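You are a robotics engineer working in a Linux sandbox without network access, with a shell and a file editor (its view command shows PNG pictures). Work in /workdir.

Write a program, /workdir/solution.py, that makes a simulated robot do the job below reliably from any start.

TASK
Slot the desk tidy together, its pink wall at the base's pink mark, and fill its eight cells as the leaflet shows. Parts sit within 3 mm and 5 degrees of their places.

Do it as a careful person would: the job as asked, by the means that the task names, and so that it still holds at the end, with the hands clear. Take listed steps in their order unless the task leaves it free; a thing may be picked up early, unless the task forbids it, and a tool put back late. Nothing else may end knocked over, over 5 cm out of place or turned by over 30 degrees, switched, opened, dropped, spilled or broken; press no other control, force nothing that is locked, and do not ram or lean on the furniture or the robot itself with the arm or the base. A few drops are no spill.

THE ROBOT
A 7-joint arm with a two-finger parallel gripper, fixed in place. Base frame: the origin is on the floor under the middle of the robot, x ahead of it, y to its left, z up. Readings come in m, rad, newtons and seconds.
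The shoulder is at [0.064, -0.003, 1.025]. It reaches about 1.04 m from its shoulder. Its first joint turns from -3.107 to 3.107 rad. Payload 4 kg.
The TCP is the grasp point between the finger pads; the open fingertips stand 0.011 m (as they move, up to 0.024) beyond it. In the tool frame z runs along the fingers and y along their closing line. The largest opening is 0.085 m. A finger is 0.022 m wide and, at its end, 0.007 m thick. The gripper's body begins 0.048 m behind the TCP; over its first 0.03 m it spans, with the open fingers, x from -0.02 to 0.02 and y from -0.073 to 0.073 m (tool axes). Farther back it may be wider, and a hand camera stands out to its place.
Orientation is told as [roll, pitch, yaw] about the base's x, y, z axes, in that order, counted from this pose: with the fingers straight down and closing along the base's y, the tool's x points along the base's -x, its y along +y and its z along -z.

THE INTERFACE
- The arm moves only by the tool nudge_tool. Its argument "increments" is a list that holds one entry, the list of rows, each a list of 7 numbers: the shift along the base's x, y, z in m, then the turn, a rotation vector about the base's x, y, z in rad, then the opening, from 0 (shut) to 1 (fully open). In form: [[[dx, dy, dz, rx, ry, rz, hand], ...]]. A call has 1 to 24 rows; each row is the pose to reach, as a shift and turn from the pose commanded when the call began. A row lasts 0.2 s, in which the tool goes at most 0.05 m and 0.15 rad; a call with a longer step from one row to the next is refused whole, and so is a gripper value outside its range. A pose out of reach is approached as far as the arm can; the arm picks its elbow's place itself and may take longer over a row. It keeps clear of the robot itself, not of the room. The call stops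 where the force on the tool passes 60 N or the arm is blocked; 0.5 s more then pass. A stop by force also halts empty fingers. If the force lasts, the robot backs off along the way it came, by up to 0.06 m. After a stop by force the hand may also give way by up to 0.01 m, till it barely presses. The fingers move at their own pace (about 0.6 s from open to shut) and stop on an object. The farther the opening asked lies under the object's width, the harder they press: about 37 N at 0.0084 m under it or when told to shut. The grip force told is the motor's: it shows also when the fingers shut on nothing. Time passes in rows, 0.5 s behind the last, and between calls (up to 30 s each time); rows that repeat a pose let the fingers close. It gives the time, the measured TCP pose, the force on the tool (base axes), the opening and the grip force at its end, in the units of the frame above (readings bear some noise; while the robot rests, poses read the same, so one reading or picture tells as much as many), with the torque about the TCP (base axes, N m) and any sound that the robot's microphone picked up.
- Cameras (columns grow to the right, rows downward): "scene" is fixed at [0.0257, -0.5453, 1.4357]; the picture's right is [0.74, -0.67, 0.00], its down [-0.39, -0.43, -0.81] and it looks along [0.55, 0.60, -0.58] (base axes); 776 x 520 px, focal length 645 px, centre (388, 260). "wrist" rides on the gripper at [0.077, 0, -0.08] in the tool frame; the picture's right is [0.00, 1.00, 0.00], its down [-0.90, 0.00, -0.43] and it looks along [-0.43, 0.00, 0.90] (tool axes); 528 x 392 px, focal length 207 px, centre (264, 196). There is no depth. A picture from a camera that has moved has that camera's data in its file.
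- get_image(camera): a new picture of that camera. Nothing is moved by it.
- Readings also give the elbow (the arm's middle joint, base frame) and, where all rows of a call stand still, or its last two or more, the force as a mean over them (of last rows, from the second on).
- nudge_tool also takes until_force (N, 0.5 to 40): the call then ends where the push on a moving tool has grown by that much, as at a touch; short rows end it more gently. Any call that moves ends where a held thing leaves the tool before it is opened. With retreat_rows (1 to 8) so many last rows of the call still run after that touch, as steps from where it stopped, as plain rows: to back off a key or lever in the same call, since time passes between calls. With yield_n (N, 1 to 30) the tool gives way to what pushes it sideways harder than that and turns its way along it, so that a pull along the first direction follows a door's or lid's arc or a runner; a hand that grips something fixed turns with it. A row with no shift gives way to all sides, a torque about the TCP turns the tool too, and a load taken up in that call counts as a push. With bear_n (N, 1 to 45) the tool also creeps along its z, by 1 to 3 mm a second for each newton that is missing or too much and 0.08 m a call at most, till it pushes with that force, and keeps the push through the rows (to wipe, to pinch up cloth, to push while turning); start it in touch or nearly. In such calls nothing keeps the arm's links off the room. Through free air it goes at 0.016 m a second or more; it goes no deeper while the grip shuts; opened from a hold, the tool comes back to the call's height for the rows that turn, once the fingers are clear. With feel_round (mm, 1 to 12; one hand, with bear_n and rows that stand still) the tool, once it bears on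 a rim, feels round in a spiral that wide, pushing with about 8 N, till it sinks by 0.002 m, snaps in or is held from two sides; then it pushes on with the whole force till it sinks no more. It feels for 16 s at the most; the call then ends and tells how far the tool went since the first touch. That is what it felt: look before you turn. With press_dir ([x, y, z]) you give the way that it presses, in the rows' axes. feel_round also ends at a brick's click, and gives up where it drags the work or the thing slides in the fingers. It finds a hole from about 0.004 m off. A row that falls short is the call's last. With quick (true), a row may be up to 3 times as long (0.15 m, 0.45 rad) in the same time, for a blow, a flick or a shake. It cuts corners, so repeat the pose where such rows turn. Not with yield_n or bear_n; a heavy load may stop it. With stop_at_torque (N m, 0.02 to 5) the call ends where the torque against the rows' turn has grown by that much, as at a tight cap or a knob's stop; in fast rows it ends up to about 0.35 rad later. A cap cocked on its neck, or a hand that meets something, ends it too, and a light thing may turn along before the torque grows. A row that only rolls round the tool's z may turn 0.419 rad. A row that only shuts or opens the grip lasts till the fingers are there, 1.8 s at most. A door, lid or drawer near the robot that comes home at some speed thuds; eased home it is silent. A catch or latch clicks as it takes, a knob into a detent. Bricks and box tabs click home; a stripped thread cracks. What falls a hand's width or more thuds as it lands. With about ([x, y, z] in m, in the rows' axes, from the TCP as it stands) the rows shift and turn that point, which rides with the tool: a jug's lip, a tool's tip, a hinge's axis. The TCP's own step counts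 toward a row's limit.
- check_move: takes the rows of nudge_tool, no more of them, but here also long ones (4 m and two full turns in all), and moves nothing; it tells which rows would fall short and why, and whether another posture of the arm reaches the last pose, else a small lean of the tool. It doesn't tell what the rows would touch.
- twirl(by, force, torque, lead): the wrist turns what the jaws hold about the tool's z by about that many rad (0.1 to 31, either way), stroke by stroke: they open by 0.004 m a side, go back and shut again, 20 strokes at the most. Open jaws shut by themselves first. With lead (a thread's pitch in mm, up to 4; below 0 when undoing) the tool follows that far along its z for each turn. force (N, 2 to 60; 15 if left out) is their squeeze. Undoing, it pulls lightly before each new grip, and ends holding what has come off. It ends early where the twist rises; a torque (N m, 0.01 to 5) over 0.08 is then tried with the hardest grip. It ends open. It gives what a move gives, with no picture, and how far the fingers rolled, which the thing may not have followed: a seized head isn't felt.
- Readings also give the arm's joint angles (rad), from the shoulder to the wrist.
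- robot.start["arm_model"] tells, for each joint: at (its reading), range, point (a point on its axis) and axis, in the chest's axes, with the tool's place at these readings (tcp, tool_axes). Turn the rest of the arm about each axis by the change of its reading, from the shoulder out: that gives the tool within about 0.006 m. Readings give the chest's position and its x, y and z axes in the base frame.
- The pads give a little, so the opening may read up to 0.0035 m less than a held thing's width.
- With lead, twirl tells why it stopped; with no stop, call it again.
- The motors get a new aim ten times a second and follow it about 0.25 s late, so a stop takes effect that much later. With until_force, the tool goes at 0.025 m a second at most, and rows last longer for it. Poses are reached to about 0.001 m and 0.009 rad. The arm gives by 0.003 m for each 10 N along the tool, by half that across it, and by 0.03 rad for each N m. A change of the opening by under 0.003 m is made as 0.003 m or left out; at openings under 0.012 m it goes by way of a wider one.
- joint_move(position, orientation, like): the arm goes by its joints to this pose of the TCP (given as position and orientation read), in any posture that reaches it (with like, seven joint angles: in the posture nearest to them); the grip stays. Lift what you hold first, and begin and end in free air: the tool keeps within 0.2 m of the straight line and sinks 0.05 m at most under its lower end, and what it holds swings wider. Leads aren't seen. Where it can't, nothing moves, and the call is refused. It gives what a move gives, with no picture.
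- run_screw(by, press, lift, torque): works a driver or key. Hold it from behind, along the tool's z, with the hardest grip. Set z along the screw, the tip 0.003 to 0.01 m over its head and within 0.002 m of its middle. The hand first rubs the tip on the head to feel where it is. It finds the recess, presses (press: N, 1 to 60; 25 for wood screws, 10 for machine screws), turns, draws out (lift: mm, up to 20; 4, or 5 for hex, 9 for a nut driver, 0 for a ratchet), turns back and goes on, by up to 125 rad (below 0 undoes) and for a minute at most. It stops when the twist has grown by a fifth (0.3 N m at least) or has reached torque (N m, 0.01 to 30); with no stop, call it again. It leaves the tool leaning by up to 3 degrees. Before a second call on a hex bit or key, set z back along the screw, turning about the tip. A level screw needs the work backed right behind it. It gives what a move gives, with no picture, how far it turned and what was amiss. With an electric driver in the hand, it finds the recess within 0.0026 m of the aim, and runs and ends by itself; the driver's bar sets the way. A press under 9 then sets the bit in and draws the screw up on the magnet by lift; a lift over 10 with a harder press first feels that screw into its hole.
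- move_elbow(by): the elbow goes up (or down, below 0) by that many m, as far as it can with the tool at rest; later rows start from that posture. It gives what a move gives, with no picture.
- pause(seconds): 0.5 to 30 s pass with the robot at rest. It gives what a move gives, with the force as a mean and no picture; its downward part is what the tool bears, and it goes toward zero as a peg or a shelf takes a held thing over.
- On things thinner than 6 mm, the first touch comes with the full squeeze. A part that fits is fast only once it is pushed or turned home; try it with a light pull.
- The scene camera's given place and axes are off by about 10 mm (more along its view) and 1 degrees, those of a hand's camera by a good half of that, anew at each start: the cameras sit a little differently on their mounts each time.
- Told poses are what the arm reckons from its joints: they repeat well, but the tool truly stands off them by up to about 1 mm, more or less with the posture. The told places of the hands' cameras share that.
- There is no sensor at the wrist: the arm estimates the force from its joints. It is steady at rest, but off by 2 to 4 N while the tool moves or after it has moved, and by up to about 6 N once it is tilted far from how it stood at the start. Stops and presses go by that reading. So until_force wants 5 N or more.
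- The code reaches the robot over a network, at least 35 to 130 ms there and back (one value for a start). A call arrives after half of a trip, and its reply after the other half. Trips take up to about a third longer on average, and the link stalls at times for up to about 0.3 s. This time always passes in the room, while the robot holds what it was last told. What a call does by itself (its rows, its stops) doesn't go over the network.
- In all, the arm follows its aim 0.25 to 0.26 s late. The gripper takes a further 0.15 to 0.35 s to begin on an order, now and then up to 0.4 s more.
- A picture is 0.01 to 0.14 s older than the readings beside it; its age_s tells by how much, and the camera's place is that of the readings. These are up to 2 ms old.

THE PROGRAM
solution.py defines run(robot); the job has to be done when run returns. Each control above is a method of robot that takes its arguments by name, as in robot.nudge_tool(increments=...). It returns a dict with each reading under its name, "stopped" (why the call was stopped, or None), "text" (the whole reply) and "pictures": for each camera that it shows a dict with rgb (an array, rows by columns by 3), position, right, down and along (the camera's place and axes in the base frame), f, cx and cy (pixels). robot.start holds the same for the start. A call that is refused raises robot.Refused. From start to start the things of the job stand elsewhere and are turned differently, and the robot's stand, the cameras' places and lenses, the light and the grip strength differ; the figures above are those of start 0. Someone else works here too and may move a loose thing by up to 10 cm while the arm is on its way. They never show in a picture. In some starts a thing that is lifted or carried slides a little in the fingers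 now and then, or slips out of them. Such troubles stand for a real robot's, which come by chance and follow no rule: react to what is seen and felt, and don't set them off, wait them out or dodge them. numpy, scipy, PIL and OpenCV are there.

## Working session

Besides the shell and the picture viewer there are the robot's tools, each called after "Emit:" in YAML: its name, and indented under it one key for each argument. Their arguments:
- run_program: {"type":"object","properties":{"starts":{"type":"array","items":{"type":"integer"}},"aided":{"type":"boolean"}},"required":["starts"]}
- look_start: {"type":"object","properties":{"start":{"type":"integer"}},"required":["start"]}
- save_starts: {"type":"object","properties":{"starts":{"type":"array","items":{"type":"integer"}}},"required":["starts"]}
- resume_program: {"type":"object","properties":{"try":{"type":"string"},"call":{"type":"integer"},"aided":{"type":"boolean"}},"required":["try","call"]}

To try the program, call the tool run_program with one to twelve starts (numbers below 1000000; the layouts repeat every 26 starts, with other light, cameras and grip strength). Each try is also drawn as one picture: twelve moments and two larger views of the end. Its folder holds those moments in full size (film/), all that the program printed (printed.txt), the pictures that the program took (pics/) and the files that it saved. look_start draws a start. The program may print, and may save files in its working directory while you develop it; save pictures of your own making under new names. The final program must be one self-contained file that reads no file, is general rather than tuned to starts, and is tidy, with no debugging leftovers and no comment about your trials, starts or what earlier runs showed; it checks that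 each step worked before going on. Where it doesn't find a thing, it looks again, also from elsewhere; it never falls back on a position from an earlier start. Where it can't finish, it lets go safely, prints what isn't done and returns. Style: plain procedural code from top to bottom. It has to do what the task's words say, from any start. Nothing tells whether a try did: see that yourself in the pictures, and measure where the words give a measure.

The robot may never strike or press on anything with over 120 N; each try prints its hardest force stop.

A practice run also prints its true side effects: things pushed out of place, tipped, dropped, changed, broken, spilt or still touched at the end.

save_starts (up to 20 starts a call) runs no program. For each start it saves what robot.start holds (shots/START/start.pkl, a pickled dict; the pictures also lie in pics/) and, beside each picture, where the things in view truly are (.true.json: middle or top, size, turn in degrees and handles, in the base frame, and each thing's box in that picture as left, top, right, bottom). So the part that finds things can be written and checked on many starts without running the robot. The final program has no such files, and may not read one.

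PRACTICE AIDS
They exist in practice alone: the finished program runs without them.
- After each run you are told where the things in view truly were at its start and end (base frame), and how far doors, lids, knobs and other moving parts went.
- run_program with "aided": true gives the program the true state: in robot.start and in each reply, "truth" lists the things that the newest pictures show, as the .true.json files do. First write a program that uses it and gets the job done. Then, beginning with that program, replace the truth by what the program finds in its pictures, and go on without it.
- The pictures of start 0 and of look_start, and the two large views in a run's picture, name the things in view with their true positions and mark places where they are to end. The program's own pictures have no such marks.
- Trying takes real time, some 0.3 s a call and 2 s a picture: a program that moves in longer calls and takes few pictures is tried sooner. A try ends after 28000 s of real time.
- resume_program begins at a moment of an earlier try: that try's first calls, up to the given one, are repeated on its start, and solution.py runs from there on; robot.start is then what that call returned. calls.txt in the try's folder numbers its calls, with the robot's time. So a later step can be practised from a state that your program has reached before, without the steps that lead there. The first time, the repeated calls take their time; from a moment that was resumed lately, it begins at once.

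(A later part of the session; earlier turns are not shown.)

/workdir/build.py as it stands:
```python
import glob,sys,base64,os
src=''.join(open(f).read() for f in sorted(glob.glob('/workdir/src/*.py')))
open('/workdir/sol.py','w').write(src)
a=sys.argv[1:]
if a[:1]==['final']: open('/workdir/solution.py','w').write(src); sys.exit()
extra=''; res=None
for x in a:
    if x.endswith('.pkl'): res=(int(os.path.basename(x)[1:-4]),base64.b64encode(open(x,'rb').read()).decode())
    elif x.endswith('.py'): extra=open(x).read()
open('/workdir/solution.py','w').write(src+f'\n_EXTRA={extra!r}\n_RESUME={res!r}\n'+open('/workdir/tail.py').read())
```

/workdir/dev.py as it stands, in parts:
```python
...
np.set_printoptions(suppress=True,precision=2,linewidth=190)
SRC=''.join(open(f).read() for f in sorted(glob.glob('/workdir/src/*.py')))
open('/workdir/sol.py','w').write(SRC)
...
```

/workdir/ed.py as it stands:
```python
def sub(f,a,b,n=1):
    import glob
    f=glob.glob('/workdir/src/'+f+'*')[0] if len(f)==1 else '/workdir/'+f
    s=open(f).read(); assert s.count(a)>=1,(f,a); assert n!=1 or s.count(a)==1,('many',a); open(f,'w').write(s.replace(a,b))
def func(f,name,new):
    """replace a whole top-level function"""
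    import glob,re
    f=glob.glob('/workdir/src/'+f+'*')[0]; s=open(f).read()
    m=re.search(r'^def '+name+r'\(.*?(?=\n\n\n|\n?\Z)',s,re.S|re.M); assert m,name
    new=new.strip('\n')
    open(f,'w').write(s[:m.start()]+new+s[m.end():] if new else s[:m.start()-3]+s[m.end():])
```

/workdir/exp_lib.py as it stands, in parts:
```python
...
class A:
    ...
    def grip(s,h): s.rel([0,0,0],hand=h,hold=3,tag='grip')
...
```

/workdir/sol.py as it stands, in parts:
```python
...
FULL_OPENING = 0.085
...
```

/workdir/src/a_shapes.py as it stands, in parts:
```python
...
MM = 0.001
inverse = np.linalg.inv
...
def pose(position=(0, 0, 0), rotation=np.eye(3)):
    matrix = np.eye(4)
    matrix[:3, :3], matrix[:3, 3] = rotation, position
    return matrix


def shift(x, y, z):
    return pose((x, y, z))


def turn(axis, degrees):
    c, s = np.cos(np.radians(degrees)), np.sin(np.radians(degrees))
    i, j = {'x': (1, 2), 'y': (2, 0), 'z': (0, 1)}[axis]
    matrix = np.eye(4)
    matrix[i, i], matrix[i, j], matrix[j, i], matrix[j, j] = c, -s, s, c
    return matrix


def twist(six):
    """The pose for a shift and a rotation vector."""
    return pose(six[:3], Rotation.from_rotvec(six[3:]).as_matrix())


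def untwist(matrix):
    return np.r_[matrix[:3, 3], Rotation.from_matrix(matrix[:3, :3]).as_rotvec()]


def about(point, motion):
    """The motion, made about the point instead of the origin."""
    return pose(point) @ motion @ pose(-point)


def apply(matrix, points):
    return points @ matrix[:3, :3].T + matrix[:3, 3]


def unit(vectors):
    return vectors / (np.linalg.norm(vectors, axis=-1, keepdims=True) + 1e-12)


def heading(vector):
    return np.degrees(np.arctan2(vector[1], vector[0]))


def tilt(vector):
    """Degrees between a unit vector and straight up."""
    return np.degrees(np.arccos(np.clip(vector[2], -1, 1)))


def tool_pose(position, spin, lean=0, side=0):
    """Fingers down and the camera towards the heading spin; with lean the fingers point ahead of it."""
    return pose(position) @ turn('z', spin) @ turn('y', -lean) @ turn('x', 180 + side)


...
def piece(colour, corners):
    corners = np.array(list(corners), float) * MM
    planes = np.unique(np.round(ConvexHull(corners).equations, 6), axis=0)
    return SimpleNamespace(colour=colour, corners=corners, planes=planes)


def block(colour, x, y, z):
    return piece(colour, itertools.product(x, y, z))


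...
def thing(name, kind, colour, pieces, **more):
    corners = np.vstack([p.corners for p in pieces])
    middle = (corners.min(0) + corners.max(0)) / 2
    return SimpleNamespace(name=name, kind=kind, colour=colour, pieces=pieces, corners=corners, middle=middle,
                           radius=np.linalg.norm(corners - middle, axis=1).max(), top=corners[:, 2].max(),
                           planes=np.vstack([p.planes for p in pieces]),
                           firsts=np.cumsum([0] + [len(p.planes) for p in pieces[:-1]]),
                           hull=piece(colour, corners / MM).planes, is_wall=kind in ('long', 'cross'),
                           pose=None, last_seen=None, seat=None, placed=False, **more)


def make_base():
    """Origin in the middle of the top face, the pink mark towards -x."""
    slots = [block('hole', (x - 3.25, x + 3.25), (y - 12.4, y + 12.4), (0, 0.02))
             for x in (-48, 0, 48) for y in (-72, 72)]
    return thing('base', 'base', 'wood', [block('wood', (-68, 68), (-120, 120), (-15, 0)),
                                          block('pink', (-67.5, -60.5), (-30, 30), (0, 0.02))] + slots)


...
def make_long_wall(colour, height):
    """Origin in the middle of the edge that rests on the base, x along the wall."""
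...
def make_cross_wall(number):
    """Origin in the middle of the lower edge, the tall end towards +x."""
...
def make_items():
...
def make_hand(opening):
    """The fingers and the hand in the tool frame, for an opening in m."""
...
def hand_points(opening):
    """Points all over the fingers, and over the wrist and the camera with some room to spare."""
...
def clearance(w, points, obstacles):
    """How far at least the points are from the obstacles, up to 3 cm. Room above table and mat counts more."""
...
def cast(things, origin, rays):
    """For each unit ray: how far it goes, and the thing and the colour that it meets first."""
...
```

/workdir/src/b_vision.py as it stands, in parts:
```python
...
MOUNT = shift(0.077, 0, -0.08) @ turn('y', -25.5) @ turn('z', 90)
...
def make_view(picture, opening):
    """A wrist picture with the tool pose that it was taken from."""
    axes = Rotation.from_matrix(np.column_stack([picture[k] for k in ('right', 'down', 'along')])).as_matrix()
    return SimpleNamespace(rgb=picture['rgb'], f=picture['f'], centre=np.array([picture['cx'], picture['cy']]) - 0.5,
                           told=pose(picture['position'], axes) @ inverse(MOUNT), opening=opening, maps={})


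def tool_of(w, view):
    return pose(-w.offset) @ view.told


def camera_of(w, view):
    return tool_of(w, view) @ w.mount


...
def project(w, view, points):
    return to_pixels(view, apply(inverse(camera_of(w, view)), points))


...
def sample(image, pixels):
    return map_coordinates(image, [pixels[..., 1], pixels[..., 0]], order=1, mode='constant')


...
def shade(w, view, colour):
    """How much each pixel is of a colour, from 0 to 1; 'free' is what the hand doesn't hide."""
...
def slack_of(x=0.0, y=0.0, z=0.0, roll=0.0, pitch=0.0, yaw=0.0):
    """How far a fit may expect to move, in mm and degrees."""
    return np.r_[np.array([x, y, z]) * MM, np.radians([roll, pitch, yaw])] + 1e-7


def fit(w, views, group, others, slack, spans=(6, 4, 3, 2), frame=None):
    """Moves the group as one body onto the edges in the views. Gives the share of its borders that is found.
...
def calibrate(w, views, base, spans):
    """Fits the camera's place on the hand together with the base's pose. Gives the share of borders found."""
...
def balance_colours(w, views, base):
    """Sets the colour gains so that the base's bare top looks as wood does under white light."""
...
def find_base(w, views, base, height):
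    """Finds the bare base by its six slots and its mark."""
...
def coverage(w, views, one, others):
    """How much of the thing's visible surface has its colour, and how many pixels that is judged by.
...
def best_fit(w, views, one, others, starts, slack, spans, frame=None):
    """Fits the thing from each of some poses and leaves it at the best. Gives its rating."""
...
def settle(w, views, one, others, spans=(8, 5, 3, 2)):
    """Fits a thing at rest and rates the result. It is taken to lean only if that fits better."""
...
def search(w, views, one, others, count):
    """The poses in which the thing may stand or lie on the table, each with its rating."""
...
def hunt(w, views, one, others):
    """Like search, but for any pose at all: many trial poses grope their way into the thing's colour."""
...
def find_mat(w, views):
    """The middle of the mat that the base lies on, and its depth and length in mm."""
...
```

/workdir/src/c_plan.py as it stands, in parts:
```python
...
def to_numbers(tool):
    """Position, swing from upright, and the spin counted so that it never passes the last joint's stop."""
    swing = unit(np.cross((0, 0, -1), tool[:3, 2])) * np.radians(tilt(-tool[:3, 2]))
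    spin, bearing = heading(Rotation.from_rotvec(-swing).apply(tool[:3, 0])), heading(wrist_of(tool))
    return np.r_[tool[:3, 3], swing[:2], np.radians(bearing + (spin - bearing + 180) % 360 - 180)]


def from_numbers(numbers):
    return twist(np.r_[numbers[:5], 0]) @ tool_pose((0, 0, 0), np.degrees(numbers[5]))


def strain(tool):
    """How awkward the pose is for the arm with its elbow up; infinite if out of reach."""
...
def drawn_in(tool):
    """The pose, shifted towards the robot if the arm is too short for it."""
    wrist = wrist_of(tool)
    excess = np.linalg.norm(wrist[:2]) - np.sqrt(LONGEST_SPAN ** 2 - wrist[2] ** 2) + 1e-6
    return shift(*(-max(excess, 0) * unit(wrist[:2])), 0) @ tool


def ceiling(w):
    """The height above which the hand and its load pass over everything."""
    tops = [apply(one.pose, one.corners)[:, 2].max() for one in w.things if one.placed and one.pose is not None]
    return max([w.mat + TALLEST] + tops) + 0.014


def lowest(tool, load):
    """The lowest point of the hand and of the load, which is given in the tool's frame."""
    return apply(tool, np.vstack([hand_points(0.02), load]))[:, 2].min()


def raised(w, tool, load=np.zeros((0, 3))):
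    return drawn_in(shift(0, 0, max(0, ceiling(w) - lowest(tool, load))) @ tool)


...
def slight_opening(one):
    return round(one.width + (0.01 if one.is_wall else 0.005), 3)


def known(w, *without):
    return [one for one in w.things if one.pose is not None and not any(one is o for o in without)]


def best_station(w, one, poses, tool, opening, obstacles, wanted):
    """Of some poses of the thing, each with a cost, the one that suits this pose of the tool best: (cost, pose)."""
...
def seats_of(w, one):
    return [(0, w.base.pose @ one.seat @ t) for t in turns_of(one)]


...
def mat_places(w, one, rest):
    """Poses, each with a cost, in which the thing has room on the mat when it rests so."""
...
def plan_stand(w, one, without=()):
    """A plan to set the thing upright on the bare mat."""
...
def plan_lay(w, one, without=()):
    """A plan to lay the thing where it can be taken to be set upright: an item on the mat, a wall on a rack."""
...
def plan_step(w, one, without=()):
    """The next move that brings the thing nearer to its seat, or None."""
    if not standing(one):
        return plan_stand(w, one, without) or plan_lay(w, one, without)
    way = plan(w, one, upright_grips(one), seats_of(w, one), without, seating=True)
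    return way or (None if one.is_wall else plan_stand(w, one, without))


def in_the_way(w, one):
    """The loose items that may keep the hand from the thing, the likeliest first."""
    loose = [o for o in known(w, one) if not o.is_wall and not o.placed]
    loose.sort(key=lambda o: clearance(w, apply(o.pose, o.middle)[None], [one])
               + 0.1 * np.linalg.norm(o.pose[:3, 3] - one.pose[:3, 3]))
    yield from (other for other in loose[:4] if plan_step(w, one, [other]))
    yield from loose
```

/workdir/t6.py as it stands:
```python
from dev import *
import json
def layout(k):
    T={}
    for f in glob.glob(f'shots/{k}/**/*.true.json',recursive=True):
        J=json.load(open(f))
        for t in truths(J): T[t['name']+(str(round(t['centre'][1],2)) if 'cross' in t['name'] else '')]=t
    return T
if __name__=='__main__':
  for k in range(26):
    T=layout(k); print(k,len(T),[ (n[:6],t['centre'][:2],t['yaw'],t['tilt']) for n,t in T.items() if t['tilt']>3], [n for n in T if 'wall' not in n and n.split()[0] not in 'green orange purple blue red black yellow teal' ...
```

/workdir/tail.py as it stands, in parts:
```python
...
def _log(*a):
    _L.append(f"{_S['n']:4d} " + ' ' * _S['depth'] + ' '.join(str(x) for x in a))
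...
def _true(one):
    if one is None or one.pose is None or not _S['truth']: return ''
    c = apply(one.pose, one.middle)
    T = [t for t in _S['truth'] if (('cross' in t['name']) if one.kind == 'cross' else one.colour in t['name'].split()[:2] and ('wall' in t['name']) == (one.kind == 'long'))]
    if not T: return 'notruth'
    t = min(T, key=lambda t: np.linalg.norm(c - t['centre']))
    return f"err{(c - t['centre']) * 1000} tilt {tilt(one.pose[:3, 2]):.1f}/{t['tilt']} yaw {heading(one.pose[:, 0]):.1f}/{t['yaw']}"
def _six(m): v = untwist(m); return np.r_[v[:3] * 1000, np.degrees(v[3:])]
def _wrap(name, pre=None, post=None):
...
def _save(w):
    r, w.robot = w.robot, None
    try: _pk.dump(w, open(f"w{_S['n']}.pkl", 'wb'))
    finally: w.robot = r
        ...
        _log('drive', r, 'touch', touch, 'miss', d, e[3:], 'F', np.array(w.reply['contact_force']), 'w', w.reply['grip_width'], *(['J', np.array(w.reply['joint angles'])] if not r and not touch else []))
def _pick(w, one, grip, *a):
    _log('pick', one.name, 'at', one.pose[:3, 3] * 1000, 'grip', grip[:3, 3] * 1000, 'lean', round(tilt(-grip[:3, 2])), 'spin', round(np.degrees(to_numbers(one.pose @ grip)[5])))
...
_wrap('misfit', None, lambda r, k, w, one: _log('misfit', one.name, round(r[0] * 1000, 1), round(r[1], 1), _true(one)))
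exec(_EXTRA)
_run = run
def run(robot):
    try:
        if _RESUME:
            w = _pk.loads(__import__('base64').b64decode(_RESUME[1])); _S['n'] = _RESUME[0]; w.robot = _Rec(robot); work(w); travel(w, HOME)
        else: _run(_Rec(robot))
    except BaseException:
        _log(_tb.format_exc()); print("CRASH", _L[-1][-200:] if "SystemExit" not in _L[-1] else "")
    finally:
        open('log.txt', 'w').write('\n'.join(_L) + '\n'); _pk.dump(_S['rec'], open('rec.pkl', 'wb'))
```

```bash
cd /workdir; cat > /tmp/e1.py <<'EOF'
import sys; sys.path.insert(0,'/workdir')
from ed import *
sub('c',"""    tops = [apply(one.pose, one.corners)[:, 2].max() for one in w.things if one.placed and one.pose is not None]
""","""    tops = [apply(one.pose, one.corners)[:, 2].max() for one in known(w, w.held)]
""")
sub('c',"""def known(w, *without):
    return [one for one in w.things if one.pose is not None and not any(one is o for o in without)]


""","")
sub('c',"def ceiling(w):","""def known(w, *without):
    return [one for one in w.things if one.pose is not None and not any(one is o for o in without)]


def ceiling(w):""")
sub('a',"pose=None, last_seen=None, seat=None, placed=False, **more)","pose=None, last_seen=None, seat=None, placed=False, moves=0, seatings=0, **more)")
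EOF
python /tmp/e1.py
cat > src/d_motion.py <<'EOF'


# ---------------------------------------------------------------- moving

HOME = tool_pose((0.52, 0.1, 1.08), 0)
ELBOW_UP = [0.2, 0.5, 0, 1.3, 0, 1.3, 0]
FINGERS_DOWN = np.diag([-1, 1, -1])


class Setback(Exception):
    """A step didn't work; the message says how."""


def measured(w):
    return pose(w.reply['position'], Rotation.from_euler('xyz', w.reply['orientation']).as_matrix() @ FINGERS_DOWN)


def is_at(w, tool, distance, angle):
    miss = untwist(inverse(tool) @ measured(w))
    return np.linalg.norm(miss[:3]) < distance and np.linalg.norm(miss[3:]) < angle


def between(start, end, step):
    """The poses from one to the other, at most a row apart."""
    a, b = to_numbers(start), to_numbers(end)
    count = int(max(np.linalg.norm(b[:3] - a[:3]) / step, np.linalg.norm(b[3:] - a[3:]) / 0.12)) + 1
    return [from_numbers(a + (b - a) * k / count) for k in range(1, count + 1)]


def rows_for(w, poses):
    return [[[*map(float, p[:3, 3] - w.aim[:3, 3]), *map(float, untwist(p @ inverse(w.aim))[3:]),
              float(w.opening / FULL_OPENING)] for p in poses]]


def forget(one):
    one.last_seen, one.pose, one.placed = one.pose, None, False


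def check_grip(w):
    if w.held and w.reply['grip_width'] < w.way.grip.width - 0.004:
        lost, w.held = w.held, None
        lost.pose = measured(w) @ inverse(w.grip)
        forget(lost)
        raise Setback(f'the {lost.name} slipped out of the fingers')


def drive(w, waypoints, touch=None, step=0.035):
    """Goes through the poses in straight lines, until a touch of so many N. Tells whether it got there."""
    poses = [p for a, b in zip([w.aim] + waypoints, waypoints) for p in between(a, b, step)]
    guard = {'until_force': touch} if touch else {}
    for k in range(0, len(poses), 22):
        batch = poses[k:k + 22]
        w.reply = w.robot.nudge_tool(increments=rows_for(w, batch + batch[-1:]), **guard)
        arrived = not w.reply['stopped'] and is_at(w, batch[-1], 0.02, 0.08)
        w.aim = batch[-1] if arrived else measured(w)
        check_grip(w)
        if not arrived:
            return False
    return True


def move(w, waypoints, touch=None):
    """A move through free air. What it misses of the last pose is made up for."""
    arrived = drive(w, waypoints, touch)
    if arrived and not is_at(w, waypoints[-1], 0.0015, 0.015):
        w.aim = measured(w)
        arrived = drive(w, waypoints[-1:], touch)
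    if not arrived:
        raise Setback('the arm stopped short')
    w.aim = w.aim @ twist(0.3 * untwist(inverse(w.aim) @ measured(w)))


def set_opening(w, opening, expected=None):
    """Moves the fingers and waits for them. Tells whether they came to the expected width."""
    w.opening = opening
    for _ in range(3):
        w.reply = w.robot.nudge_tool(increments=rows_for(w, [w.aim] * 2))
        if abs(w.reply['grip_width'] - (expected or opening)) < 0.003:
            return True
    return False


def swing_home(w):
    """Goes by the joints, high above the table, into the posture with the elbow up."""
    w.reply = w.robot.joint_move(position=HOME[:3, 3].tolist(), like=ELBOW_UP,
                                 orientation=Rotation.from_matrix(HOME[:3, :3] @ FINGERS_DOWN).as_euler('xyz').tolist())
    w.aim = measured(w)


def load_of(w):
    """The held thing's corners in the tool's frame."""
    return apply(inverse(w.grip), w.held.corners) if w.held else np.zeros((0, 3))


def upright_path(w, tool, more=0.0):
    """From the pose straight up until the hand and its load are above everything."""
    rise = raised(w, tool, load_of(w))[2, 3] - tool[2, 3] + more
    return [drawn_in(shift(0, 0, z) @ tool) for z in np.linspace(0, rise, int(rise / 0.03) + 2)]


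def travel(w, goal):
    """Goes up, across above everything, and down to the pose."""
    up, down = upright_path(w, w.aim), upright_path(w, goal)[::-1]
    across = [raised(w, p, load_of(w)) for p in between(up[-1], down[0], 0.034)]
    move(w, up[1:] + across + down[1:])


def hover(w, tool):
    """Goes to where the hand and its load are above everything, straight over the pose."""
    travel(w, raised(w, tool, load_of(w)))


def look(w):
    view = make_view(w.robot.get_image(camera='wrist')['pictures']['wrist'], w.reply['grip_width'])
    w.offsets.append(view.told[:3, 3] - w.reply['position'])
    if w.held:
        w.held.pose = tool_of(w, view) @ inverse(w.grip)
    return view
EOF
cat > src/e_find.py <<'EOF'


# ---------------------------------------------------------------- finding things

# Tool poses to look from: x and y from what is looked at, height, spin, lean and side.
CLOSE_LOOKS = [(-0.04, 0, 0.9, 0, 0, 0), (0, -0.02, 0.9, -80, 0, 0), (-0.03, 0.02, 0.9, -30, -15, 20),
               (-0.04, -0.03, 0.9, 20, 25, -20), (0, 0.02, 0.9, 80, 0, 0)]
ROUND_LOOKS = [(0, -0.04, 0.92, -80, 0, 0), (0.04, 0, 0.92, 0, 0, 0), (-0.14, 0, 0.92, 0, 20, 0),
               (0, 0.04, 0.92, 80, 0, 0)]
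WIDE_LOOKS = [(-0.03, 0.22, 1.0, 20, 15, 0), (-0.16, 0.32, 1.02, 10, 0, 0), (-0.15, 0.02, 1.04, 0, 0, 0),
              (-0.16, -0.3, 1.02, -10, 0, 0), (-0.03, -0.38, 1.0, -10, 10, 0), (-0.03, -0.2, 1.0, -10, 10, 0)]
TABLE, MAT, BASE_TOP = 0.74, 0.746, 0.761


def make_parts():
    """All parts in the leaflet's order, each with its seat in the base's frame."""
    parts = []
    for colour, height, x in (('pink', 40, -48), ('yellow', 52, 0), ('teal', 64, 48)):
        parts.append(make_long_wall(colour, height))
        parts[-1].seat = shift(x * MM, 0, 0) @ turn('z', 90)
    for number, y in enumerate((0, 96, -96, 48, -48)):
        parts.append(make_cross_wall(number + 1))
        parts[-1].seat = shift(0, y * MM, 0)
    items = {one.colour: one for one in make_items()}
    for colour, x, y in (('green', 24, 72), ('orange', 24, 24), ('purple', 24, -24), ('blue', 24, -72),
                         ('black', -24, 24), ('red', -24, 72), ('yellow', -24, -24), ('teal', -24, -72)):
        parts.append(items[colour])
        parts[-1].seat = shift(x * MM, y * MM, 0)
    return parts


def make_scenery(w, middle, depth, length):
    """The mat, a slope that keeps the hand off what stands behind the mat, and the walls' racks."""
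    mat = thing('mat', 'mat', 'wood', [block('wood', (-depth / 2, depth / 2), (-length / 2, length / 2), (-6, 0))])
    slope = thing('slope', 'slope', 'wood', [piece('wood', [(depth / 2 + x, y, z) for y in (-900, 900)
                                                            for x, z in ((0, 0), (400, 0), (400, 500))])])
    mat.pose = slope.pose = middle
    scenery = [mat, slope]
    for one in known(w):
        if one.is_wall:
            scenery.append(thing('rack', 'rack', 'wood', [block('wood', (-45, 45), (-11.5, 11.5), (0, 22))]))
            scenery[-1].pose = shift(*one.pose[:2, 3], w.mat) @ turn('z', heading(one.pose[:, 0]))
    return scenery


def lookouts(w, spot, looks):
    """The tool poses for these looks at a spot, as far as the arm gets to them."""
    tools = [raised(w, tool_pose((spot[0] + x, spot[1] + y, height), *angles)) for x, y, height, *angles in looks]
    return [tool for tool in tools if strain(tool) < np.inf]


def look_from(w, tools):
    views = []
    for tool in tools:
        travel(w, tool)
        views.append(look(w))
    return views


def spot_base(w):
    """Looks for the base from high up, from one place after another."""
    for x, y in ((0, 0), (0.06, -0.15), (0.06, 0.15), (-0.1, -0.3), (-0.1, 0.3)):
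        views = look_from(w, [shift(x, y, 0) @ HOME])
        w.offset = w.offsets[-1]
        if find_base(w, views, w.base, BASE_TOP) > 0.4:
            w.base.pose = shift(*w.base.pose[:2, 3], BASE_TOP) @ turn('z', heading(w.base.pose[:, 0]))
            return views
    raise Setback('the base was not found')


def get_bearings(w):
    """Finds the base, learns from it how the camera sits and sees colours, and finds all the parts."""
    swing_home(w)
    w.mount, w.balance = MOUNT, np.ones(3)
    views = spot_base(w)
    balance_colours(w, views, w.base)
    for place in CLOSE_LOOKS:
        views += look_from(w, lookouts(w, w.base.pose[:, 3], [place]))
        calibrate(w, views, w.base, (12, 8, 4, 3, 2))
    balance_colours(w, views, w.base)
    wide = look_from(w, lookouts(w, w.base.pose[:, 3], WIDE_LOOKS))
    w.offset = np.mean(w.offsets, axis=0)
    if calibrate(w, views + wide, w.base, (6, 4, 3, 2, 2)) < 0.4:
        raise Setback('the camera could not be calibrated on the base')
    w.table, w.mat = TABLE + w.base.pose[2, 3] - BASE_TOP, MAT + w.base.pose[2, 3] - BASE_TOP
    w.scenery = make_scenery(w, *find_mat(w, views[:1] + wide))
    locate(w, views[:1] + wide, 0.2)
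    w.scenery = make_scenery(w, *find_mat(w, views[:1] + wide))
    w.base.placed = True


def overlaps(one, others):
    """Whether the thing's core reaches into another thing."""
    core = apply(one.pose, one.middle + np.linspace(0, 0.7, 5)[:, None, None] * (one.corners - one.middle))
    for other in others:
        heights = apply(inverse(other.pose), core.reshape(-1, 3)) @ other.planes[:, :3].T + other.planes[:, 3]
        if (np.maximum.reduceat(heights, other.firsts, axis=1) < 0).mean(0).sum() > (0.3 if one.is_wall else 0.1):
            return True
    return False


def best_free(w, one, results):
    """The best rated of the poses in which no other thing is in its place: (rating, pose)."""
    best = (0.0, None)
    for rating, one.pose in results:
        if rating > best[0] and not overlaps(one, known(w, one)):
            best = (rating, one.pose)
    one.pose = None
    return best


def locate(w, views, least):
    """Searches the views for all things whose place isn't known, and takes what is rated well enough."""
    for _, group in itertools.groupby([o for o in w.things if o.pose is None], lambda o: (o.kind, o.colour)):
        group = list(group)
        results = search(w, views, group[0], known(w), 2 + 2 * len(group))
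        for one in group:
            rating, place = best_free(w, one, results)
            if rating < 0.4:
                hunted = best_free(w, one, hunt(w, views, one, known(w)))
                rating, place = hunted if hunted[0] > 1.2 * rating else (rating, place)
            one.pose = place if rating > least else None
        places = sorted((o.pose for o in group if o.pose is not None),
                        key=lambda p: np.linalg.norm(p[:3, 3] - w.base.pose[:3, 3]))
        for one, place in itertools.zip_longest(group, places):
            one.pose = place


def notice_moved(w, views):
    """Forgets the places of the loose things that the views don't show there any more, and gives these things."""
    seen = [(one, *coverage(w, views, one, known(w, one))) for one in known(w, w.held) if not one.placed]
    moved = [one for one, share, pixels in seen if pixels > 300 and share < 0.3]
    for one in moved:
        forget(one)
    return moved


def survey(w, one):
    """Looks for a lost thing: round about where it was, then all over the table, never twice from the same places."""
    move(w, upright_path(w, w.aim)[1:])
    set_opening(w, FULL_OPENING)
    aside, views = np.random.default_rng(len(w.offsets)).uniform(-0.025, 0.025, 4), []
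    for centre, looks, least in ((one.last_seen, ROUND_LOOKS, 0.35), (w.base.pose, WIDE_LOOKS, 0.2)):
        if centre is not None and one.pose is None:
            views += look_from(w, lookouts(w, centre[:, 3] + aside, looks))
            refit_tidy(w, views)
            notice_moved(w, views)
            locate(w, views, least)
    one.last_seen = None


def refit_tidy(w, views):
    """Follows the base and the parts on it, which may have been pushed a little. Gives the share of borders found."""
    placed, before = [one for one in w.things if one.placed], w.base.pose
    frame = [one for one in placed if one.is_wall or one is w.base]
    share = fit(w, views, frame, known(w, *frame), slack_of(3, 3, 0.1, yaw=1.5), (8, 5, 3, 2), before)
    for one in placed:
        if one.kind in ('box', 'tube'):
            one.pose = w.base.pose @ inverse(before) @ one.pose
    return share


def refit_held_item(w, view):
    """Finds how the item sits in the fingers. It is taken to have slid only if that fits the picture better."""
    one, tool, others, spans = w.held, tool_of(w, view), known(w, w.held), (10, 6, 4, 3, 2)
    starts = [tool @ shift(x * MM, 0, z * MM) @ turn('y', pivot) @ inverse(w.grip)
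              for x, z, pivot in ((0, 0, 0), (6, 0, 0), (-6, 0, 0), (0, 8, 0), (0, 4, 7), (0, 4, -7))]
    rating = best_fit(w, [view], one, others, starts[:1], slack_of(0.5, 0.3, 0.5, 0.3, 0.3, 0.5), spans, tool)
    unslid = one.pose
    slid = best_fit(w, [view], one, others, starts, slack_of(3, 0.3, 3, 0.3, 4, 0.6), spans, tool)
    rating, one.pose = (slid, one.pose) if slid > 1.15 * rating else (rating, unslid)
    return rating


def refit_held_wall(w, view):
    """Finds how the wall sits in the fingers. It is seen edge on, with a step in brightness at each crease."""
    one, eye, pinch, hand = w.held, camera_of(w, view)[:3, 3], w.grip[:3, 3], make_hand(0.012)
    hand.pose, rays = tool_of(w, view), apply(one.pose, one.creases) - eye
    creases = one.creases[cast([one, hand], eye, unit(rays))[0] > np.linalg.norm(rays, axis=1) - 0.001]
    steps = np.linalg.norm(cv2.Sobel(cv2.blur(np.log(shade(w, view, 'rgb') + 40), (5, 1)), -1, 0, 1, ksize=1), axis=2)
    steps = (steps / (cv2.dilate(steps, np.ones((5, 1))) + 0.05)) ** 2
    along, down, pivot = np.mgrid[-3.5:3.6:0.25, -2:10:1 / 3, -7:7.1:0.25].reshape(3, -1)
    turns = Rotation.from_rotvec(np.outer(np.radians(pivot), (0, 1, 0))).as_matrix()
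    slides = np.column_stack([along, 0 * along, -down]) * MM
    spots = (creases - pinch) @ turns.transpose(0, 2, 1) + pinch + slides[:, None]
    evidence = sample(steps, project(w, view, apply(one.pose, spots)))
    doubt = np.minimum((along / 0.8) ** 2 + (down / 0.6) ** 2 + (pivot / 0.25) ** 2,
                       13 + (along / 1.2) ** 2 + ((down - 4.5) / 2) ** 2 + (pivot / 3) ** 2)
    best = (12 * evidence.sum(1) - doubt).argmax()
    one.pose = one.pose @ pose(slides[best]) @ about(pinch, turn('y', pivot[best]))
    return evidence[best].sum() / max(len(creases), 1)


def refit_held(w, view):
    """Brings the grip up to date. Gives a rating."""
    rating = refit_held_wall(w, view) if w.held.is_wall else refit_held_item(w, view)
    if rating > 0.15:
        w.grip = inverse(w.held.pose) @ tool_of(w, view)
    return rating


def refit_loose(w, views, one):
    """Finds exactly where a thing rests whose place is roughly known. Gives a rating by the last view."""
    settle(w, views, one, known(w, one), (10, 6, 4, 3, 2))
    return best_fit(w, views[-1:], one, known(w, one), [one.pose], slack_of(0.3, 0.3, 0.3, 0.1, 0.1, 0.3), (2,))
EOF
cat > src/f_steps.py <<'EOF'


# ---------------------------------------------------------------- handling

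MOST_MOVES = 16


def confirm(w, views, one):
    """Checks in a new view that the thing and its neighbours are still in their places."""
    views.append(look(w))
    if refit_loose(w, views, one) < 0.2:
        forget(one)
    moved = notice_moved(w, views[-1:]) if one.pose is not None else [one]
    if moved:
        raise Setback(f'the {moved[0].name} is not where it was')


def close_on(w, grip):
    """Shuts the fingers. A wall that they tip up may need a little lift to lie flat between them."""
    if set_opening(w, 0, grip.width - 0.0005):
        return True
    low = w.aim
    if w.reply['grip_width'] > grip.width:
        drive(w, [shift(0, 0, 0.02) @ low], touch=9)
        if set_opening(w, 0, grip.width - 0.0005):
            return True
        drive(w, [low], touch=7)
    set_opening(w, grip.opening)
    return False


def pick(w, one, way):
    """Looks at the thing from close by, and takes it."""
    one.pose, grip, views = way.start, way.grip, []
    closing = (one.pose @ grip.reach)[:3, 1]
    slant = ((0, 0, 1) - closing[2] * closing) / (1 - closing[2] ** 2)
    rise = apply(one.pose, one.corners)[:, 2].max() + 0.012 - lowest(one.pose @ grip.reach, load_of(w))

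    def above(height):
        return drawn_in(pose(slant * height) @ one.pose @ grip.reach)

    move(w, upright_path(w, w.aim)[1:])
    w.opening = grip.opening
    hover(w, shift(0, 0, 0.04) @ above(rise))
    confirm(w, views, one)
    move(w, [above(rise)])
    confirm(w, views, one)
    if not (drive(w, [above(rise - 0.004), above(0)], touch=9) and close_on(w, grip)):
        drive(w, [above(rise)])
        forget(one)
        raise Setback(f'the fingers did not get hold of the {one.name}')
    w.held, w.way, w.grip = one, way, grip.tool


def release(w, opening):
    one, w.held = w.held, None
    one.pose = measured(w) @ inverse(w.grip)
    set_opening(w, opening)


def height_over(w, place):
    """How far the held thing is above a pose."""
    return (measured(w) @ inverse(w.grip))[2, 3] - place[2, 3]


def line_up(w, *goals):
    """Brings the held part over the tidy and to some poses in the base's frame, with a look before each."""
    hover(w, w.base.pose @ goals[0] @ w.grip)
    for goal in goals:
        view = look(w)
        if refit_held(w, view) < 0.15:
            raise Setback(f'the {w.held.name} has shifted in the fingers')
        refit_tidy(w, [view])
        move(w, [drawn_in(w.base.pose @ goal @ w.grip)], touch=9)


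def slot_long_wall(w, seat, wiggle):
    """Leans the wall so that one edge of its tabs finds the slots, draws it home and rights it."""
    slots = pose(seat[:3, 3])

    def leaning(x, y, z, lean):
        return slots @ shift(x * MM, y * MM, z * MM) @ turn('y', -lean) @ shift(3 * MM, 0, 9 * MM) @ inverse(slots) @ seat

    def follow(*stations):
        drive(w, [w.base.pose @ leaning(*s) @ w.grip for s in stations], touch=18, step=0.003)
        return height_over(w, w.base.pose @ seat)

    line_up(w, leaning(0, 0, 35, 16), leaning(0, 0, 8, 16), leaning(0, 0, 4, 16))
    follow((0, 0, -2.3, 16), (-2, 1.2 * wiggle, -2.8, 16), (-4, -1.2 * wiggle, -3.2, 16), (-5.5, 0, -3.6, 16))
    return follow((-4.5, 0, -4.5, 11), (-4, 0, -6, 6)) < 0.007 and follow((-3.5, 0, -8, 2), (-3, 0, -10.5, 0)) < 0.005


def slot_cross_wall(w, seat, wiggle):
    """Lowers the wall in a zigzag until its notches have found the long walls, and then all the way."""
    def at(x, z):
        return w.base.pose @ shift(x * MM, 0, z * MM) @ seat @ w.grip

    line_up(w, *(shift(0, 0, z * MM) @ seat for z in (55, 40, 36)))
    if not drive(w, [at(0, 31)], touch=10, step=0.004):
        return False
    sway = 2.5 * wiggle
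    drive(w, [at(sway, 30), at(-sway, 29), at(sway / 2, 28), at(0, 27), at(0, 26)], step=0.0015)
    if height_over(w, w.base.pose @ seat) > 0.0285:
        return False
    drive(w, [at(0, -2)], touch=10, step=0.004)
    return height_over(w, w.base.pose @ seat) < 0.008


def fill_cell(w, seat, wiggle):
    """Lowers the item into its cell until it stands."""
    line_up(w, *(shift(0, 0, z * MM) @ seat for z in (70, 66)))
    drive(w, [w.base.pose @ shift(0, 0, -0.003) @ seat @ w.grip], touch=7, step=0.005)
    return height_over(w, w.base.pose @ seat) < 0.008


def put_in(w, one, seat):
    """Brings the held part into its seat, lets go of it there and looks how it sits."""
    insert = {'long': slot_long_wall, 'cross': slot_cross_wall}.get(one.kind, fill_cell)
    if not any(insert(w, seat, wiggle) for wiggle in (1, 1.8, -1.4)):
        raise Setback(f'the {one.name} does not go in')
    release(w, slight_opening(one))
    one.seatings += 1
    move(w, upright_path(w, w.aim)[1:])
    set_opening(w, FULL_OPENING)
    crosswise = min(lookouts(w, one.pose[:, 3], ROUND_LOOKS), key=lambda tool: abs(tool[:3, 0] @ w.aim[:3, 0]))
    views = [look(w)] + look_from(w, [crosswise])
    refit_tidy(w, views)
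    inspect(w, views, one, 0.75 if one.seatings < 3 else 1)


def set_down(w, goal, doubt=0.012):
    """Lowers the held thing until it touches, which it should within this distance of the goal, and lets go."""
    one = w.held
    travel(w, drawn_in(shift(0, 0, doubt + 0.02) @ goal @ w.grip))
    if w.way.grip.width == one.width:
        refit_held(w, look(w))
    drive(w, [drawn_in(shift(0, 0, doubt) @ goal @ w.grip), shift(0, 0, -0.008) @ goal @ w.grip], touch=7, step=0.004)
    if height_over(w, goal) > doubt:
        raise Setback(f'something is in the way of the {one.name}')
    release(w, w.way.grip.opening)
    one.pose = goal


def put_aside(w):
    """Sets the held thing down on a free spot of the mat, however it hangs in the fingers."""
    one, rest = w.held, pose(rotation=w.way.goal[:3, :3])
    one.pose = measured(w) @ inverse(w.grip)
    goal = best_station(w, one, mat_places(w, one, rest), w.grip, w.way.grip.opening, known(w, one) + w.scenery, 0.012)[1]
    if goal is None:
        raise Setback(f'there is no room for the {one.name} on the mat')
    travel(w, raised(w, shift(0, 0, 0.2) @ goal @ w.grip))
    set_down(w, goal, 0.06)


# ---------------------------------------------------------------- the job

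def misfit(w, one):
    """How far the thing is from its seat, as a share of the 3 mm or 5 degrees allowed, and that seat."""
    seat = max((seat for _, seat in seats_of(w, one)), key=lambda seat: np.trace(seat[:3, :3].T @ one.pose[:3, :3]))
    miss = untwist(inverse(seat @ pose(one.middle)) @ one.pose @ pose(one.middle))
    angle = np.degrees(np.linalg.norm(miss[3:5] if one.kind == 'tube' else miss[3:]))
    return max(np.linalg.norm(miss[:3] * (1, 1, 0.6)) / 0.003, angle / 5), seat


def inspect(w, views, one, allowed):
    """Measures a part that should be in its seat, and counts it as placed if it is."""
    rating = best_fit(w, views, one, known(w, one), [one.pose], slack_of(3, 3, 3, 3, 3, 3), (8, 5, 3, 2))
    if rating < 0.15:
        forget(one)
        raise Setback(f'the {one.name} is not seen in its place')
    share, seat = misfit(w, one)
    one.placed = share < allowed
    if one.placed and one.is_wall:
        one.pose = seat
        for slot in w.base.pieces:
            if slot.colour == 'hole' and abs(slot.corners[:, 0].mean() - one.seat[0, 3]) < 0.01:
                slot.colour = 'wood'


def inspect_all(w, parts):
    """Looks at the tidy from all sides and measures these parts."""
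    move(w, upright_path(w, w.aim)[1:])
    set_opening(w, FULL_OPENING)
    views = look_from(w, lookouts(w, w.base.pose[:, 3], ROUND_LOOKS))
    refit_tidy(w, views)
    for one in parts:
        inspect(w, views, one, 1)


def advance(w, one):
    """Makes one move that brings the part nearer to its seat."""
    lost = [other for other in w.things if other.pose is None and (other is one or other.last_seen is not None)]
    if lost:
        survey(w, lost[0])
        if one.pose is not None and misfit(w, one)[0] < 0.75:
            inspect_all(w, [one])
        return
    way = plan_step(w, one)
    others = in_the_way(w, one)
    while not way:
        one = next(others, None)
        if not one:
            raise Setback('there is no room for the hand')
        way = plan_stand(w, one) or plan_lay(w, one)
    seat = inverse(w.base.pose) @ way.goal
    pick(w, one, way)
    if way.seating:
        put_in(w, one, seat)
    else:
        set_down(w, way.goal)


def recover(w):
    """Gets the hand up and away, and empty."""
    if drive(w, upright_path(w, w.aim, 0.08)[1:]) or lowest(measured(w), load_of(w)) > ceiling(w) + 0.05:
        swing_home(w)
    if w.held:
        put_aside(w)


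def attempt(w, step, *arguments):
    """Takes a step; after a setback it says what went wrong, and recovers."""
    for _ in range(4):
        try:
            step(w, *arguments)
            return
        except (Setback, w.robot.Refused) as setback:
            print(f'Setback: {setback}.')
            step, arguments = recover, ()


def work(w):
    """Puts the parts in, in their order, until a last look shows them all in place or one of them can't be done."""
    while not w.held:
        if all(one.placed for one in w.things):
            attempt(w, inspect_all, w.things[1:])
        one = next((one for one in w.things if not one.placed), None)
        if not one or one is w.base or one.moves == MOST_MOVES:
            return
        one.moves += 1
        attempt(w, advance, one)


def run(robot):
    base = make_base()
    w = SimpleNamespace(robot=robot, reply=robot.start, opening=FULL_OPENING, held=None, way=None, grip=None,
                        offset=np.zeros(3), offsets=[], table=TABLE, mat=MAT, scenery=[], base=base,
                        things=[base] + make_parts())
    w.aim = measured(w)
    for _ in range(3):
        if not base.placed:
            attempt(w, get_bearings)
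    work(w)
    attempt(w, recover)
    undone = [one.name for one in w.things[1:] if not one.placed]
    print('Not in place: ' + ', '.join(undone) + '.' if undone else 'The desk tidy is put together and filled.')
EOF
python - <<'EOF'
import sys; sys.path.insert(0,'/workdir')
s=open('/workdir/tail.py').read()
a=s.index("def _pick("); b=s.index("exec(_EXTRA)")
s=s[:a]+'''def _pick(w, one, way):
    g = way.grip.tool
    _log('pick', one.name, 'at', way.start[:3, 3] * 1000, 'grip', g[:3, 3] * 1000, 'lean', round(tilt(-g[:3, 2])), 'spin', round(np.degrees(to_numbers(way.start @ way.grip.reach)[5])), 'open', way.grip.opening, 'seat' if way.seating else way.goal[:3, 3] * 1000)
def _loc(r, k, w, *a):
    for o in k: _log('located', o.name, None if o.pose is None else apply(o.pose, o.middle) * 1000, _true(o))
def _mis(r, k, w, one):
    _log('misfit', one.name, round(r[0], 2), _six(inverse(r[1] @ pose(one.middle)) @ one.pose @ pose(one.middle)), _true(one))
_wrap('advance', _adv)
_wrap('drive', None, _drv)
_wrap('pick', _pick)
_wrap('recover', lambda w: _log('RECOVER'))
_wrap('put_aside', lambda w: _log('ASIDE'))
_wrap('survey', lambda w, one: _log('SURVEY', one.name))
_wrap('inspect_all', lambda w, p: (_save(w), _log('== INSPECT', len(p), 't', w.reply['clock'], 'cpu', round(_tm.process_time()))))
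_wrap('locate', lambda w, *a: [o for o in w.things if o.pose is None], _loc)
for _n in ('search', 'hunt'): _wrap(_n, None, lambda r, k, w, v, one, *a, _n=_n: _log(_n, one.name, sorted([round(float(x[0]), 2) for x in r])[::-1][:8]))
for _n in ('slot_long_wall', 'slot_cross_wall', 'fill_cell'): _wrap(_n, None, lambda r, k, w, seat, *a, _n=_n: _log('insert' if r else 'NOT IN', round(height_over(w, w.base.pose @ seat) * 1000, 1)))
_wrap('calibrate', None, lambda r, k, w, v, *a: len(v) > 6 and _log('calibrate', len(v), round(r, 2), w.base.pose[:3, 3] * 1000, round(heading(w.base.pose[:, 0]), 2)))
_wrap('set_opening', None, lambda r, k, w, o, *a: (o == 0 or not r) and _log('grip', r, w.reply['grip_width'], w.reply['grasp_force']))
_wrap('refit_loose', lambda w, v, one: one.pose, lambda r, k, w, v, one: _log('loose', one.name, round(r, 2), _six(inverse(k) @ one.pose), _true(one)))
_wrap('refit_held', lambda w, *a: w.grip, lambda r, k, w, *a: _log('held', round(r, 2), _six(k @ inverse(w.grip)), _true(w.held)))
_wrap('refit_tidy', lambda w, *a: w.base.pose, lambda r, k, w, *a: _log('tidy', round(r, 2), _six(inverse(k) @ w.base.pose)[[0, 1, 2, 5]]))
_wrap('misfit', None, _mis)
_wrap('best_fit', None, lambda r, k, w, v, one, o, st, sl, *a: _sys._getframe(2).f_code.co_name == 'inspect' and _log('inspect', one.name, round(r, 2)))
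_wrap('coverage', None, lambda r, k, w, v, one, *a: _sys._getframe(2).f_code.co_name in ('<listcomp>', 'notice_moved') and r[1] > 300 and r[0] < 0.5 and _log('LOWCOVER', one.name, round(r[0], 2), round(r[1])))
'''+s[b:]
s=s.replace("work(w); travel(w, HOME)","work(w); attempt(w, recover)")
open('/workdir/tail.py','w').write(s)
EOF
cat > t8.py <<'EOF'
from dev import *
from t6 import layout
def world(k):
    T=layout(k); pk=T['long pink wall']['centre']; bx,by=pk[0]-0.025,pk[1]-0.285
    w=SimpleNamespace(table=0.74,mat=0.746,held=None); w.base=make_base(); w.base.pose=shift(bx,by,0.761); w.base.placed=True
    P=make_parts(); w.things=[w.base]+P
    for o in P:
        if o.kind=='long': o.pose=shift(*T[f'long {o.colour} wall']['centre'][:2],0.755)@turn('z',90)
        elif o.kind=='cross': o.pose=shift(bx+0.075,by-0.135-0.05*int(o.name[-1]),0.746)
        else:
            t=[t for n,t in T.items() if n.split()[0]==o.colour and 'wall' not in n][0]
            if t['tilt']>45:
                want=180 if t['centre'][0]<0.5 else -90
                a=want+(t['yaw']-want+45)%90-45
                o.pose=shift(*t['centre'])@turn('z',a)@turn('y',90)@shift(0,0,-o.top/2)
            else: o.pose=shift(*t['centre'])@turn('y',-t['tilt'])@turn('z',t['yaw'])@shift(0,0,-o.top/2)
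    w.scenery=make_scenery(w,shift(bx,by,0.746),318,836)
    return w,P
def desc(w,o,way):
    s,G,e,seat=way.start,way.grip,way.goal,way.seating; g=G.tool; ob=known(w,o)+w.scenery
    a=clearance(w,apply(s@G.reach,hand_points(G.opening)),ob); b=clearance(w,apply(e@g,hand_points(slight_opening(o) if seat else G.opening)),ob)
    n=to_numbers(s@G.reach); m=to_numbers(e@g)
    return f"{o.name[:6] if o.kind!='cross' else 'X'}{'' if seat else '>>'}[{g[0,3]*1000:.0f},{(o.top-g[2,3])*1000:.0f},L{tilt(-g[:3,2]):.0f} o{G.opening*1000:.0f} s{np.degrees(n[5]):.0f}/{np.degrees(m[5]):.0f} c{a*1000:.0f}/{b*1000:.1f}]"
def chain(w,o,show):
    line=[]
    for it in range(6):
        way=plan_step(w,o); m=o
        if not way:
            line.append('BLOCK')
            for m in in_the_way(w,o):
                way=plan_stand(w,m) or plan_lay(w,m)
                if way: break
            if not way: line.append('FAIL '+o.name); break
        if not way.seating or show or it>0: line.append(desc(w,m,way)+('' if way.seating else str((way.goal[:2,3]-w.base.pose[:2,3]).round(2).tolist())))
        m.pose=way.goal
        if way.seating: o.placed=True; break
    else: line.append('LOOP')
    return line
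if __name__=='__main__':
  for k in map(int,sys.argv[1:]):
    w,P=world(k); t0=time.time(); line=[]
    n=[len(lookouts(w,w.base.pose[:,3],L)) for L in (CLOSE_LOOKS,ROUND_LOOKS,WIDE_LOOKS)]
    for o in P:
        line+=chain(w,o,k==0)
        o.pose=w.base.pose@o.seat
    print(k,round(time.time()-t0),n,' '.join(line),flush=True)
EOF
python build.py; (python t8.py $(seq 0 12) > o1.txt 2>&1 &  python t8.py $(seq 13 25) > o2.txt 2>&1; wait); cut -c1-900 o1.txt o2.txt
```

```text
0 9 [5, 4, 6] BLOCK orange>>[-3,9,L12 o56 s50/30 c22/30.0][-0.12, 0.23] pink w[0,-5,L15 o26 s90/90 c6/18.3] yellow[0,-4,L30 o26 s90/90 c6/23.5] teal w[-24,5,L50 o26 s90/90 c22/10.0] X[21,11,L0 o26 s0/0 c10/5.8] X[21,11,L0 o26 s0/0 c10/5.8] X[21,11,L0 o26 s0/0 c10/5.8] X[21,11,L10 o26 s0/0 c9/6.9] X[21,11,L10 o26 s0/0 c9/6.9] green [0,25,L0 o56 s-14/10 c30/5.4] orange[0,9,L0 o56 s30/90 c29/4.6] purple[0,9,L0 o56 s50/55 c30/4.6] blue b>>[-10,33,L90 o56 s-94/90 c20/20.4][-0.12, -0.27] blue b>>[8,27,L55 o56 s-90/120 c9/30.0][-0.12, -0.22] blue b[0,-1,L0 o56 s30/90 c30/8.6] black [0,-5,L0 o56 s-11/0 c30/5.7] red po[3,-8,L12 o56 s-22/130 c30/2.9] yellow>>[12,17,L55 o56 s7/180 c10/21.1][-0.12, 0.23] yellow[-3,-5,L12 o56 s40/50 c30/2.3] teal s[0,-1,L0 o53 s33/40 c30/3.4]
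1 7 [5, 4, 6] yellow>>[12,17,L55 o56 s9/180 c10/21.1][-0.12, 0.27] yellow[-3,-5,L12 o56 s35/50 c30/2.3]
2 7 [5, 4, 6] 
3 7 [5, 4, 6] 
4 18 [5, 4, 6] yellow>>[10,25,L90 o56 s1/0 c20/20.4][-0.07, 0.37] yellow>>[8,19,L55 o56 s0/180 c9/15.3][-0.08, 0.37] yellow[-3,-5,L12 o56 s55/50 c30/2.3] teal s>>[10,29,L90 o53 s-1/0 c15/15.9][-0.06, 0.39] teal s>>[12,20,L55 o53 s0/-90 c13/22.8][-0.08, 0.39] teal s[0,-1,L0 o53 s55/40 c30/3.4]
5 10 [4, 4, 6] green >>[10,62,L105 o56 s3/-120 c8/14.1][-0.11, -0.4] green >>[8,54,L55 o56 s-120/-180 c9/30.0][-0.1, -0.38] green [0,25,L0 o56 s-45/10 c30/5.4]
6 7 [5, 4, 6] orange>>[-14,16,L75 o56 s167/-90 c24/8.0][0.12, -0.03] orange>>[12,27,L55 o56 s90/90 c7/10.9][-0.13, -0.36] orange[0,9,L0 o56 s0/90 c27/4.6]
7 12 [5, 4, 6] blue b>>[-10,47,L90 o56 s-73/-90 c20/20.4][-0.09, -0.29] blue b>>[7,26,L45 o56 s90/120 c8/18.5][-0.09, -0.28] blue b[0,-1,L0 o56 s-60/90 c30/8.6] red po>>[10,28,L105 o56 s-7/-90 c14/14.1][-0.06, -0.32] red po>>[8,19,L55 o56 s-90/-150 c9/15.3][-0.09, -0.31] red po[-3,-8,L12 o56 s-10/-50 c30/2.9]
8 11 [5, 4, 6] red po>>[10,28,L105 o56 s-4/-90 c14/14.1][-0.06, -0.31] red po>>[8,19,L55 o56 s-90/-150 c9/15.3][-0.09, -0.31] red po[-3,-8,L12 o56 s10/-50 c30/2.9]
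9 9 [5, 4, 6] orange>>[8,29,L55 o56 s-32/180 c9/30.0][-0.12, 0.34] orange[0,9,L0 o56 s90/90 c30/4.6] teal s>>[12,20,L55 o53 s-1/180 c12/30.0][-0.12, 0.2] teal s[0,-1,L0 o53 s40/40 c30/3.4]
10 6 [5, 4, 6] 
11 6 [5, 4, 6] 
12 11 [5, 4, 6] orange>>[10,35,L90 o56 s-13/-120 c19/20.4][-0.1, -0.39] orange>>[8,29,L55 o56 s-120/90 c9/13.1][-0.07, -0.37] orange[0,9,L0 o56 s0/90 c30/4.6] blue b>>[10,33,L90 o56 s11/30 c20/20.4][-0.06, -0.32] blue b>>[8,27,L55 o56 s30/-180 c9/20.6][-0.07, -0.35] blue b[0,-1,L0 o56 s0/-90 c30/8.6]
13 6 [5, 4, 6] purple>>[8,29,L55 o56 s-2/180 c9/15.6][-0.13, 0.28] purple[0,9,L0 o56 s45/55 c30/4.6]
14 9 [5, 4, 6] orange>>[10,32,L75 o56 s-32/0 c14/10.5][0.15, 0.38] orange>>[8,29,L55 o56 s0/90 c9/15.6][-0.13, -0.18] orange[0,9,L0 o56 s-0/90 c30/4.6]
15 8 [5, 4, 6] green >>[10,75,L105 o56 s-1/-90 c14/14.1][-0.04, -0.34] green >>[8,54,L55 o56 s-90/90 c9/14.1][-0.04, -0.31] green [0,25,L0 o56 s-15/10 c30/5.4]
16 6 [5, 4, 6] 
Traceback (most recent call last):
  File "/workdir/t8.py", line 41, in <module>
    w,P=world(k); t0=time.time(); line=[]
        ~~~~~^^^
  File "/workdir/t8.py", line 11, in world
    t=[t for n,t in T.items() if n.split()[0]==o.colour and 'wall' not in n][0]
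      ~~~~~~~~~~~~~~~~~~~~~~~~~~~~~~~~~~~~~~~~~~~~~~~~~~~~~~~~~~~~~~~~~~~~~~^^^
IndexError: list index out of range
```

```bash
cd /workdir; python t8.py $(seq 18 25) 2>&1 | cut -c1-600; cat st.py
```

```text
18 10 [5, 4, 6] purple>>[10,35,L90 o56 s1/0 c20/20.4][-0.03, 0.39] purple>>[8,29,L55 o56 s0/180 c9/30.0][-0.08, 0.36] purple[0,9,L0 o56 s50/55 c30/4.6]
19 7 [5, 4, 6] yellow>>[8,19,L55 o56 s0/180 c9/15.3][-0.12, 0.33] yellow[-3,-5,L12 o56 s40/50 c30/2.3]
20 6 [4, 4, 6] 
21 10 [5, 4, 6] green >>[14,63,L105 o56 s3/90 c24/8.4][-0.12, -0.04] green >>[7,53,L45 o56 s90/-150 c8/24.0][-0.12, -0.18] green [0,25,L0 o56 s-15/10 c30/5.4]
22 6 [5, 4, 6] 
23 9 [5, 4, 6] BLOCK orange>>[0,9,L0 o56 s6/30 c22/20.7][-0.09, 0.25] pink w[0,-5,L15 o26 s90/90 c6/18.3] blue b>>[10,33,L90 o56 s-22/90 c10/20.4][-0.09, 0.41] blue b>>[8,27,L55 o56 s90/180 c9/30.0][-0.09, 0.39] blue b[0,-1,L0 o56 s90/90 c30/8.6]
24 7 [5, 4, 6] 
25 11 [5, 4, 6] teal s>>[10,31,L105 o53 s-1/120 c8/9.7][-0.13, 0.39] teal s>>[12,20,L55 o53 s120/-90 c13/22.8][-0.13, 0.38] teal s[0,-1,L0 o53 s50/-40 c30/3.4]
import re,sys,glob,numpy as np
def nums(s): return np.array([float(x) for x in s.split()])
for d in sorted(sum([glob.glob(f'runs/{a}*') for a in sys.argv[1:]],[])):
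    print('##',d); cur=''
    for l in open(d+'/log.txt'):
        l=l.rstrip()
        if 'ADVANCE' in l: cur=' '.join(l.split()[3:6]).replace(' t','')
        m=re.search(r'held ([\d.]+) \[(.*?)\]',l)
        if m:
            v=nums(m[2])
            if np.abs(v[:3]).max()>2.5 or np.abs(v[3:]).max()>2.5 or float(m[1])<0.45: print(cur,'|',re.sub(' +',' ',l)[:130])
        m=re.search(r'loose .*? ([\d.]+) \[(.*?)\]',l)
        if m:
            v=nums(m[2])
            if np.abs(v[:3]).max()>7 or float(m[1])<0.3: print(re.sub(' +',' ',l)[:130])
        m=re.search(r'tidy ([\d.]+) \[(.*?)\]',l)
        if m and (float(m[1])<0.35 or np.abs(nums(m[2])).max()>2.5): print(cur,'|',re.sub(' +',' ',l)[:130])
```

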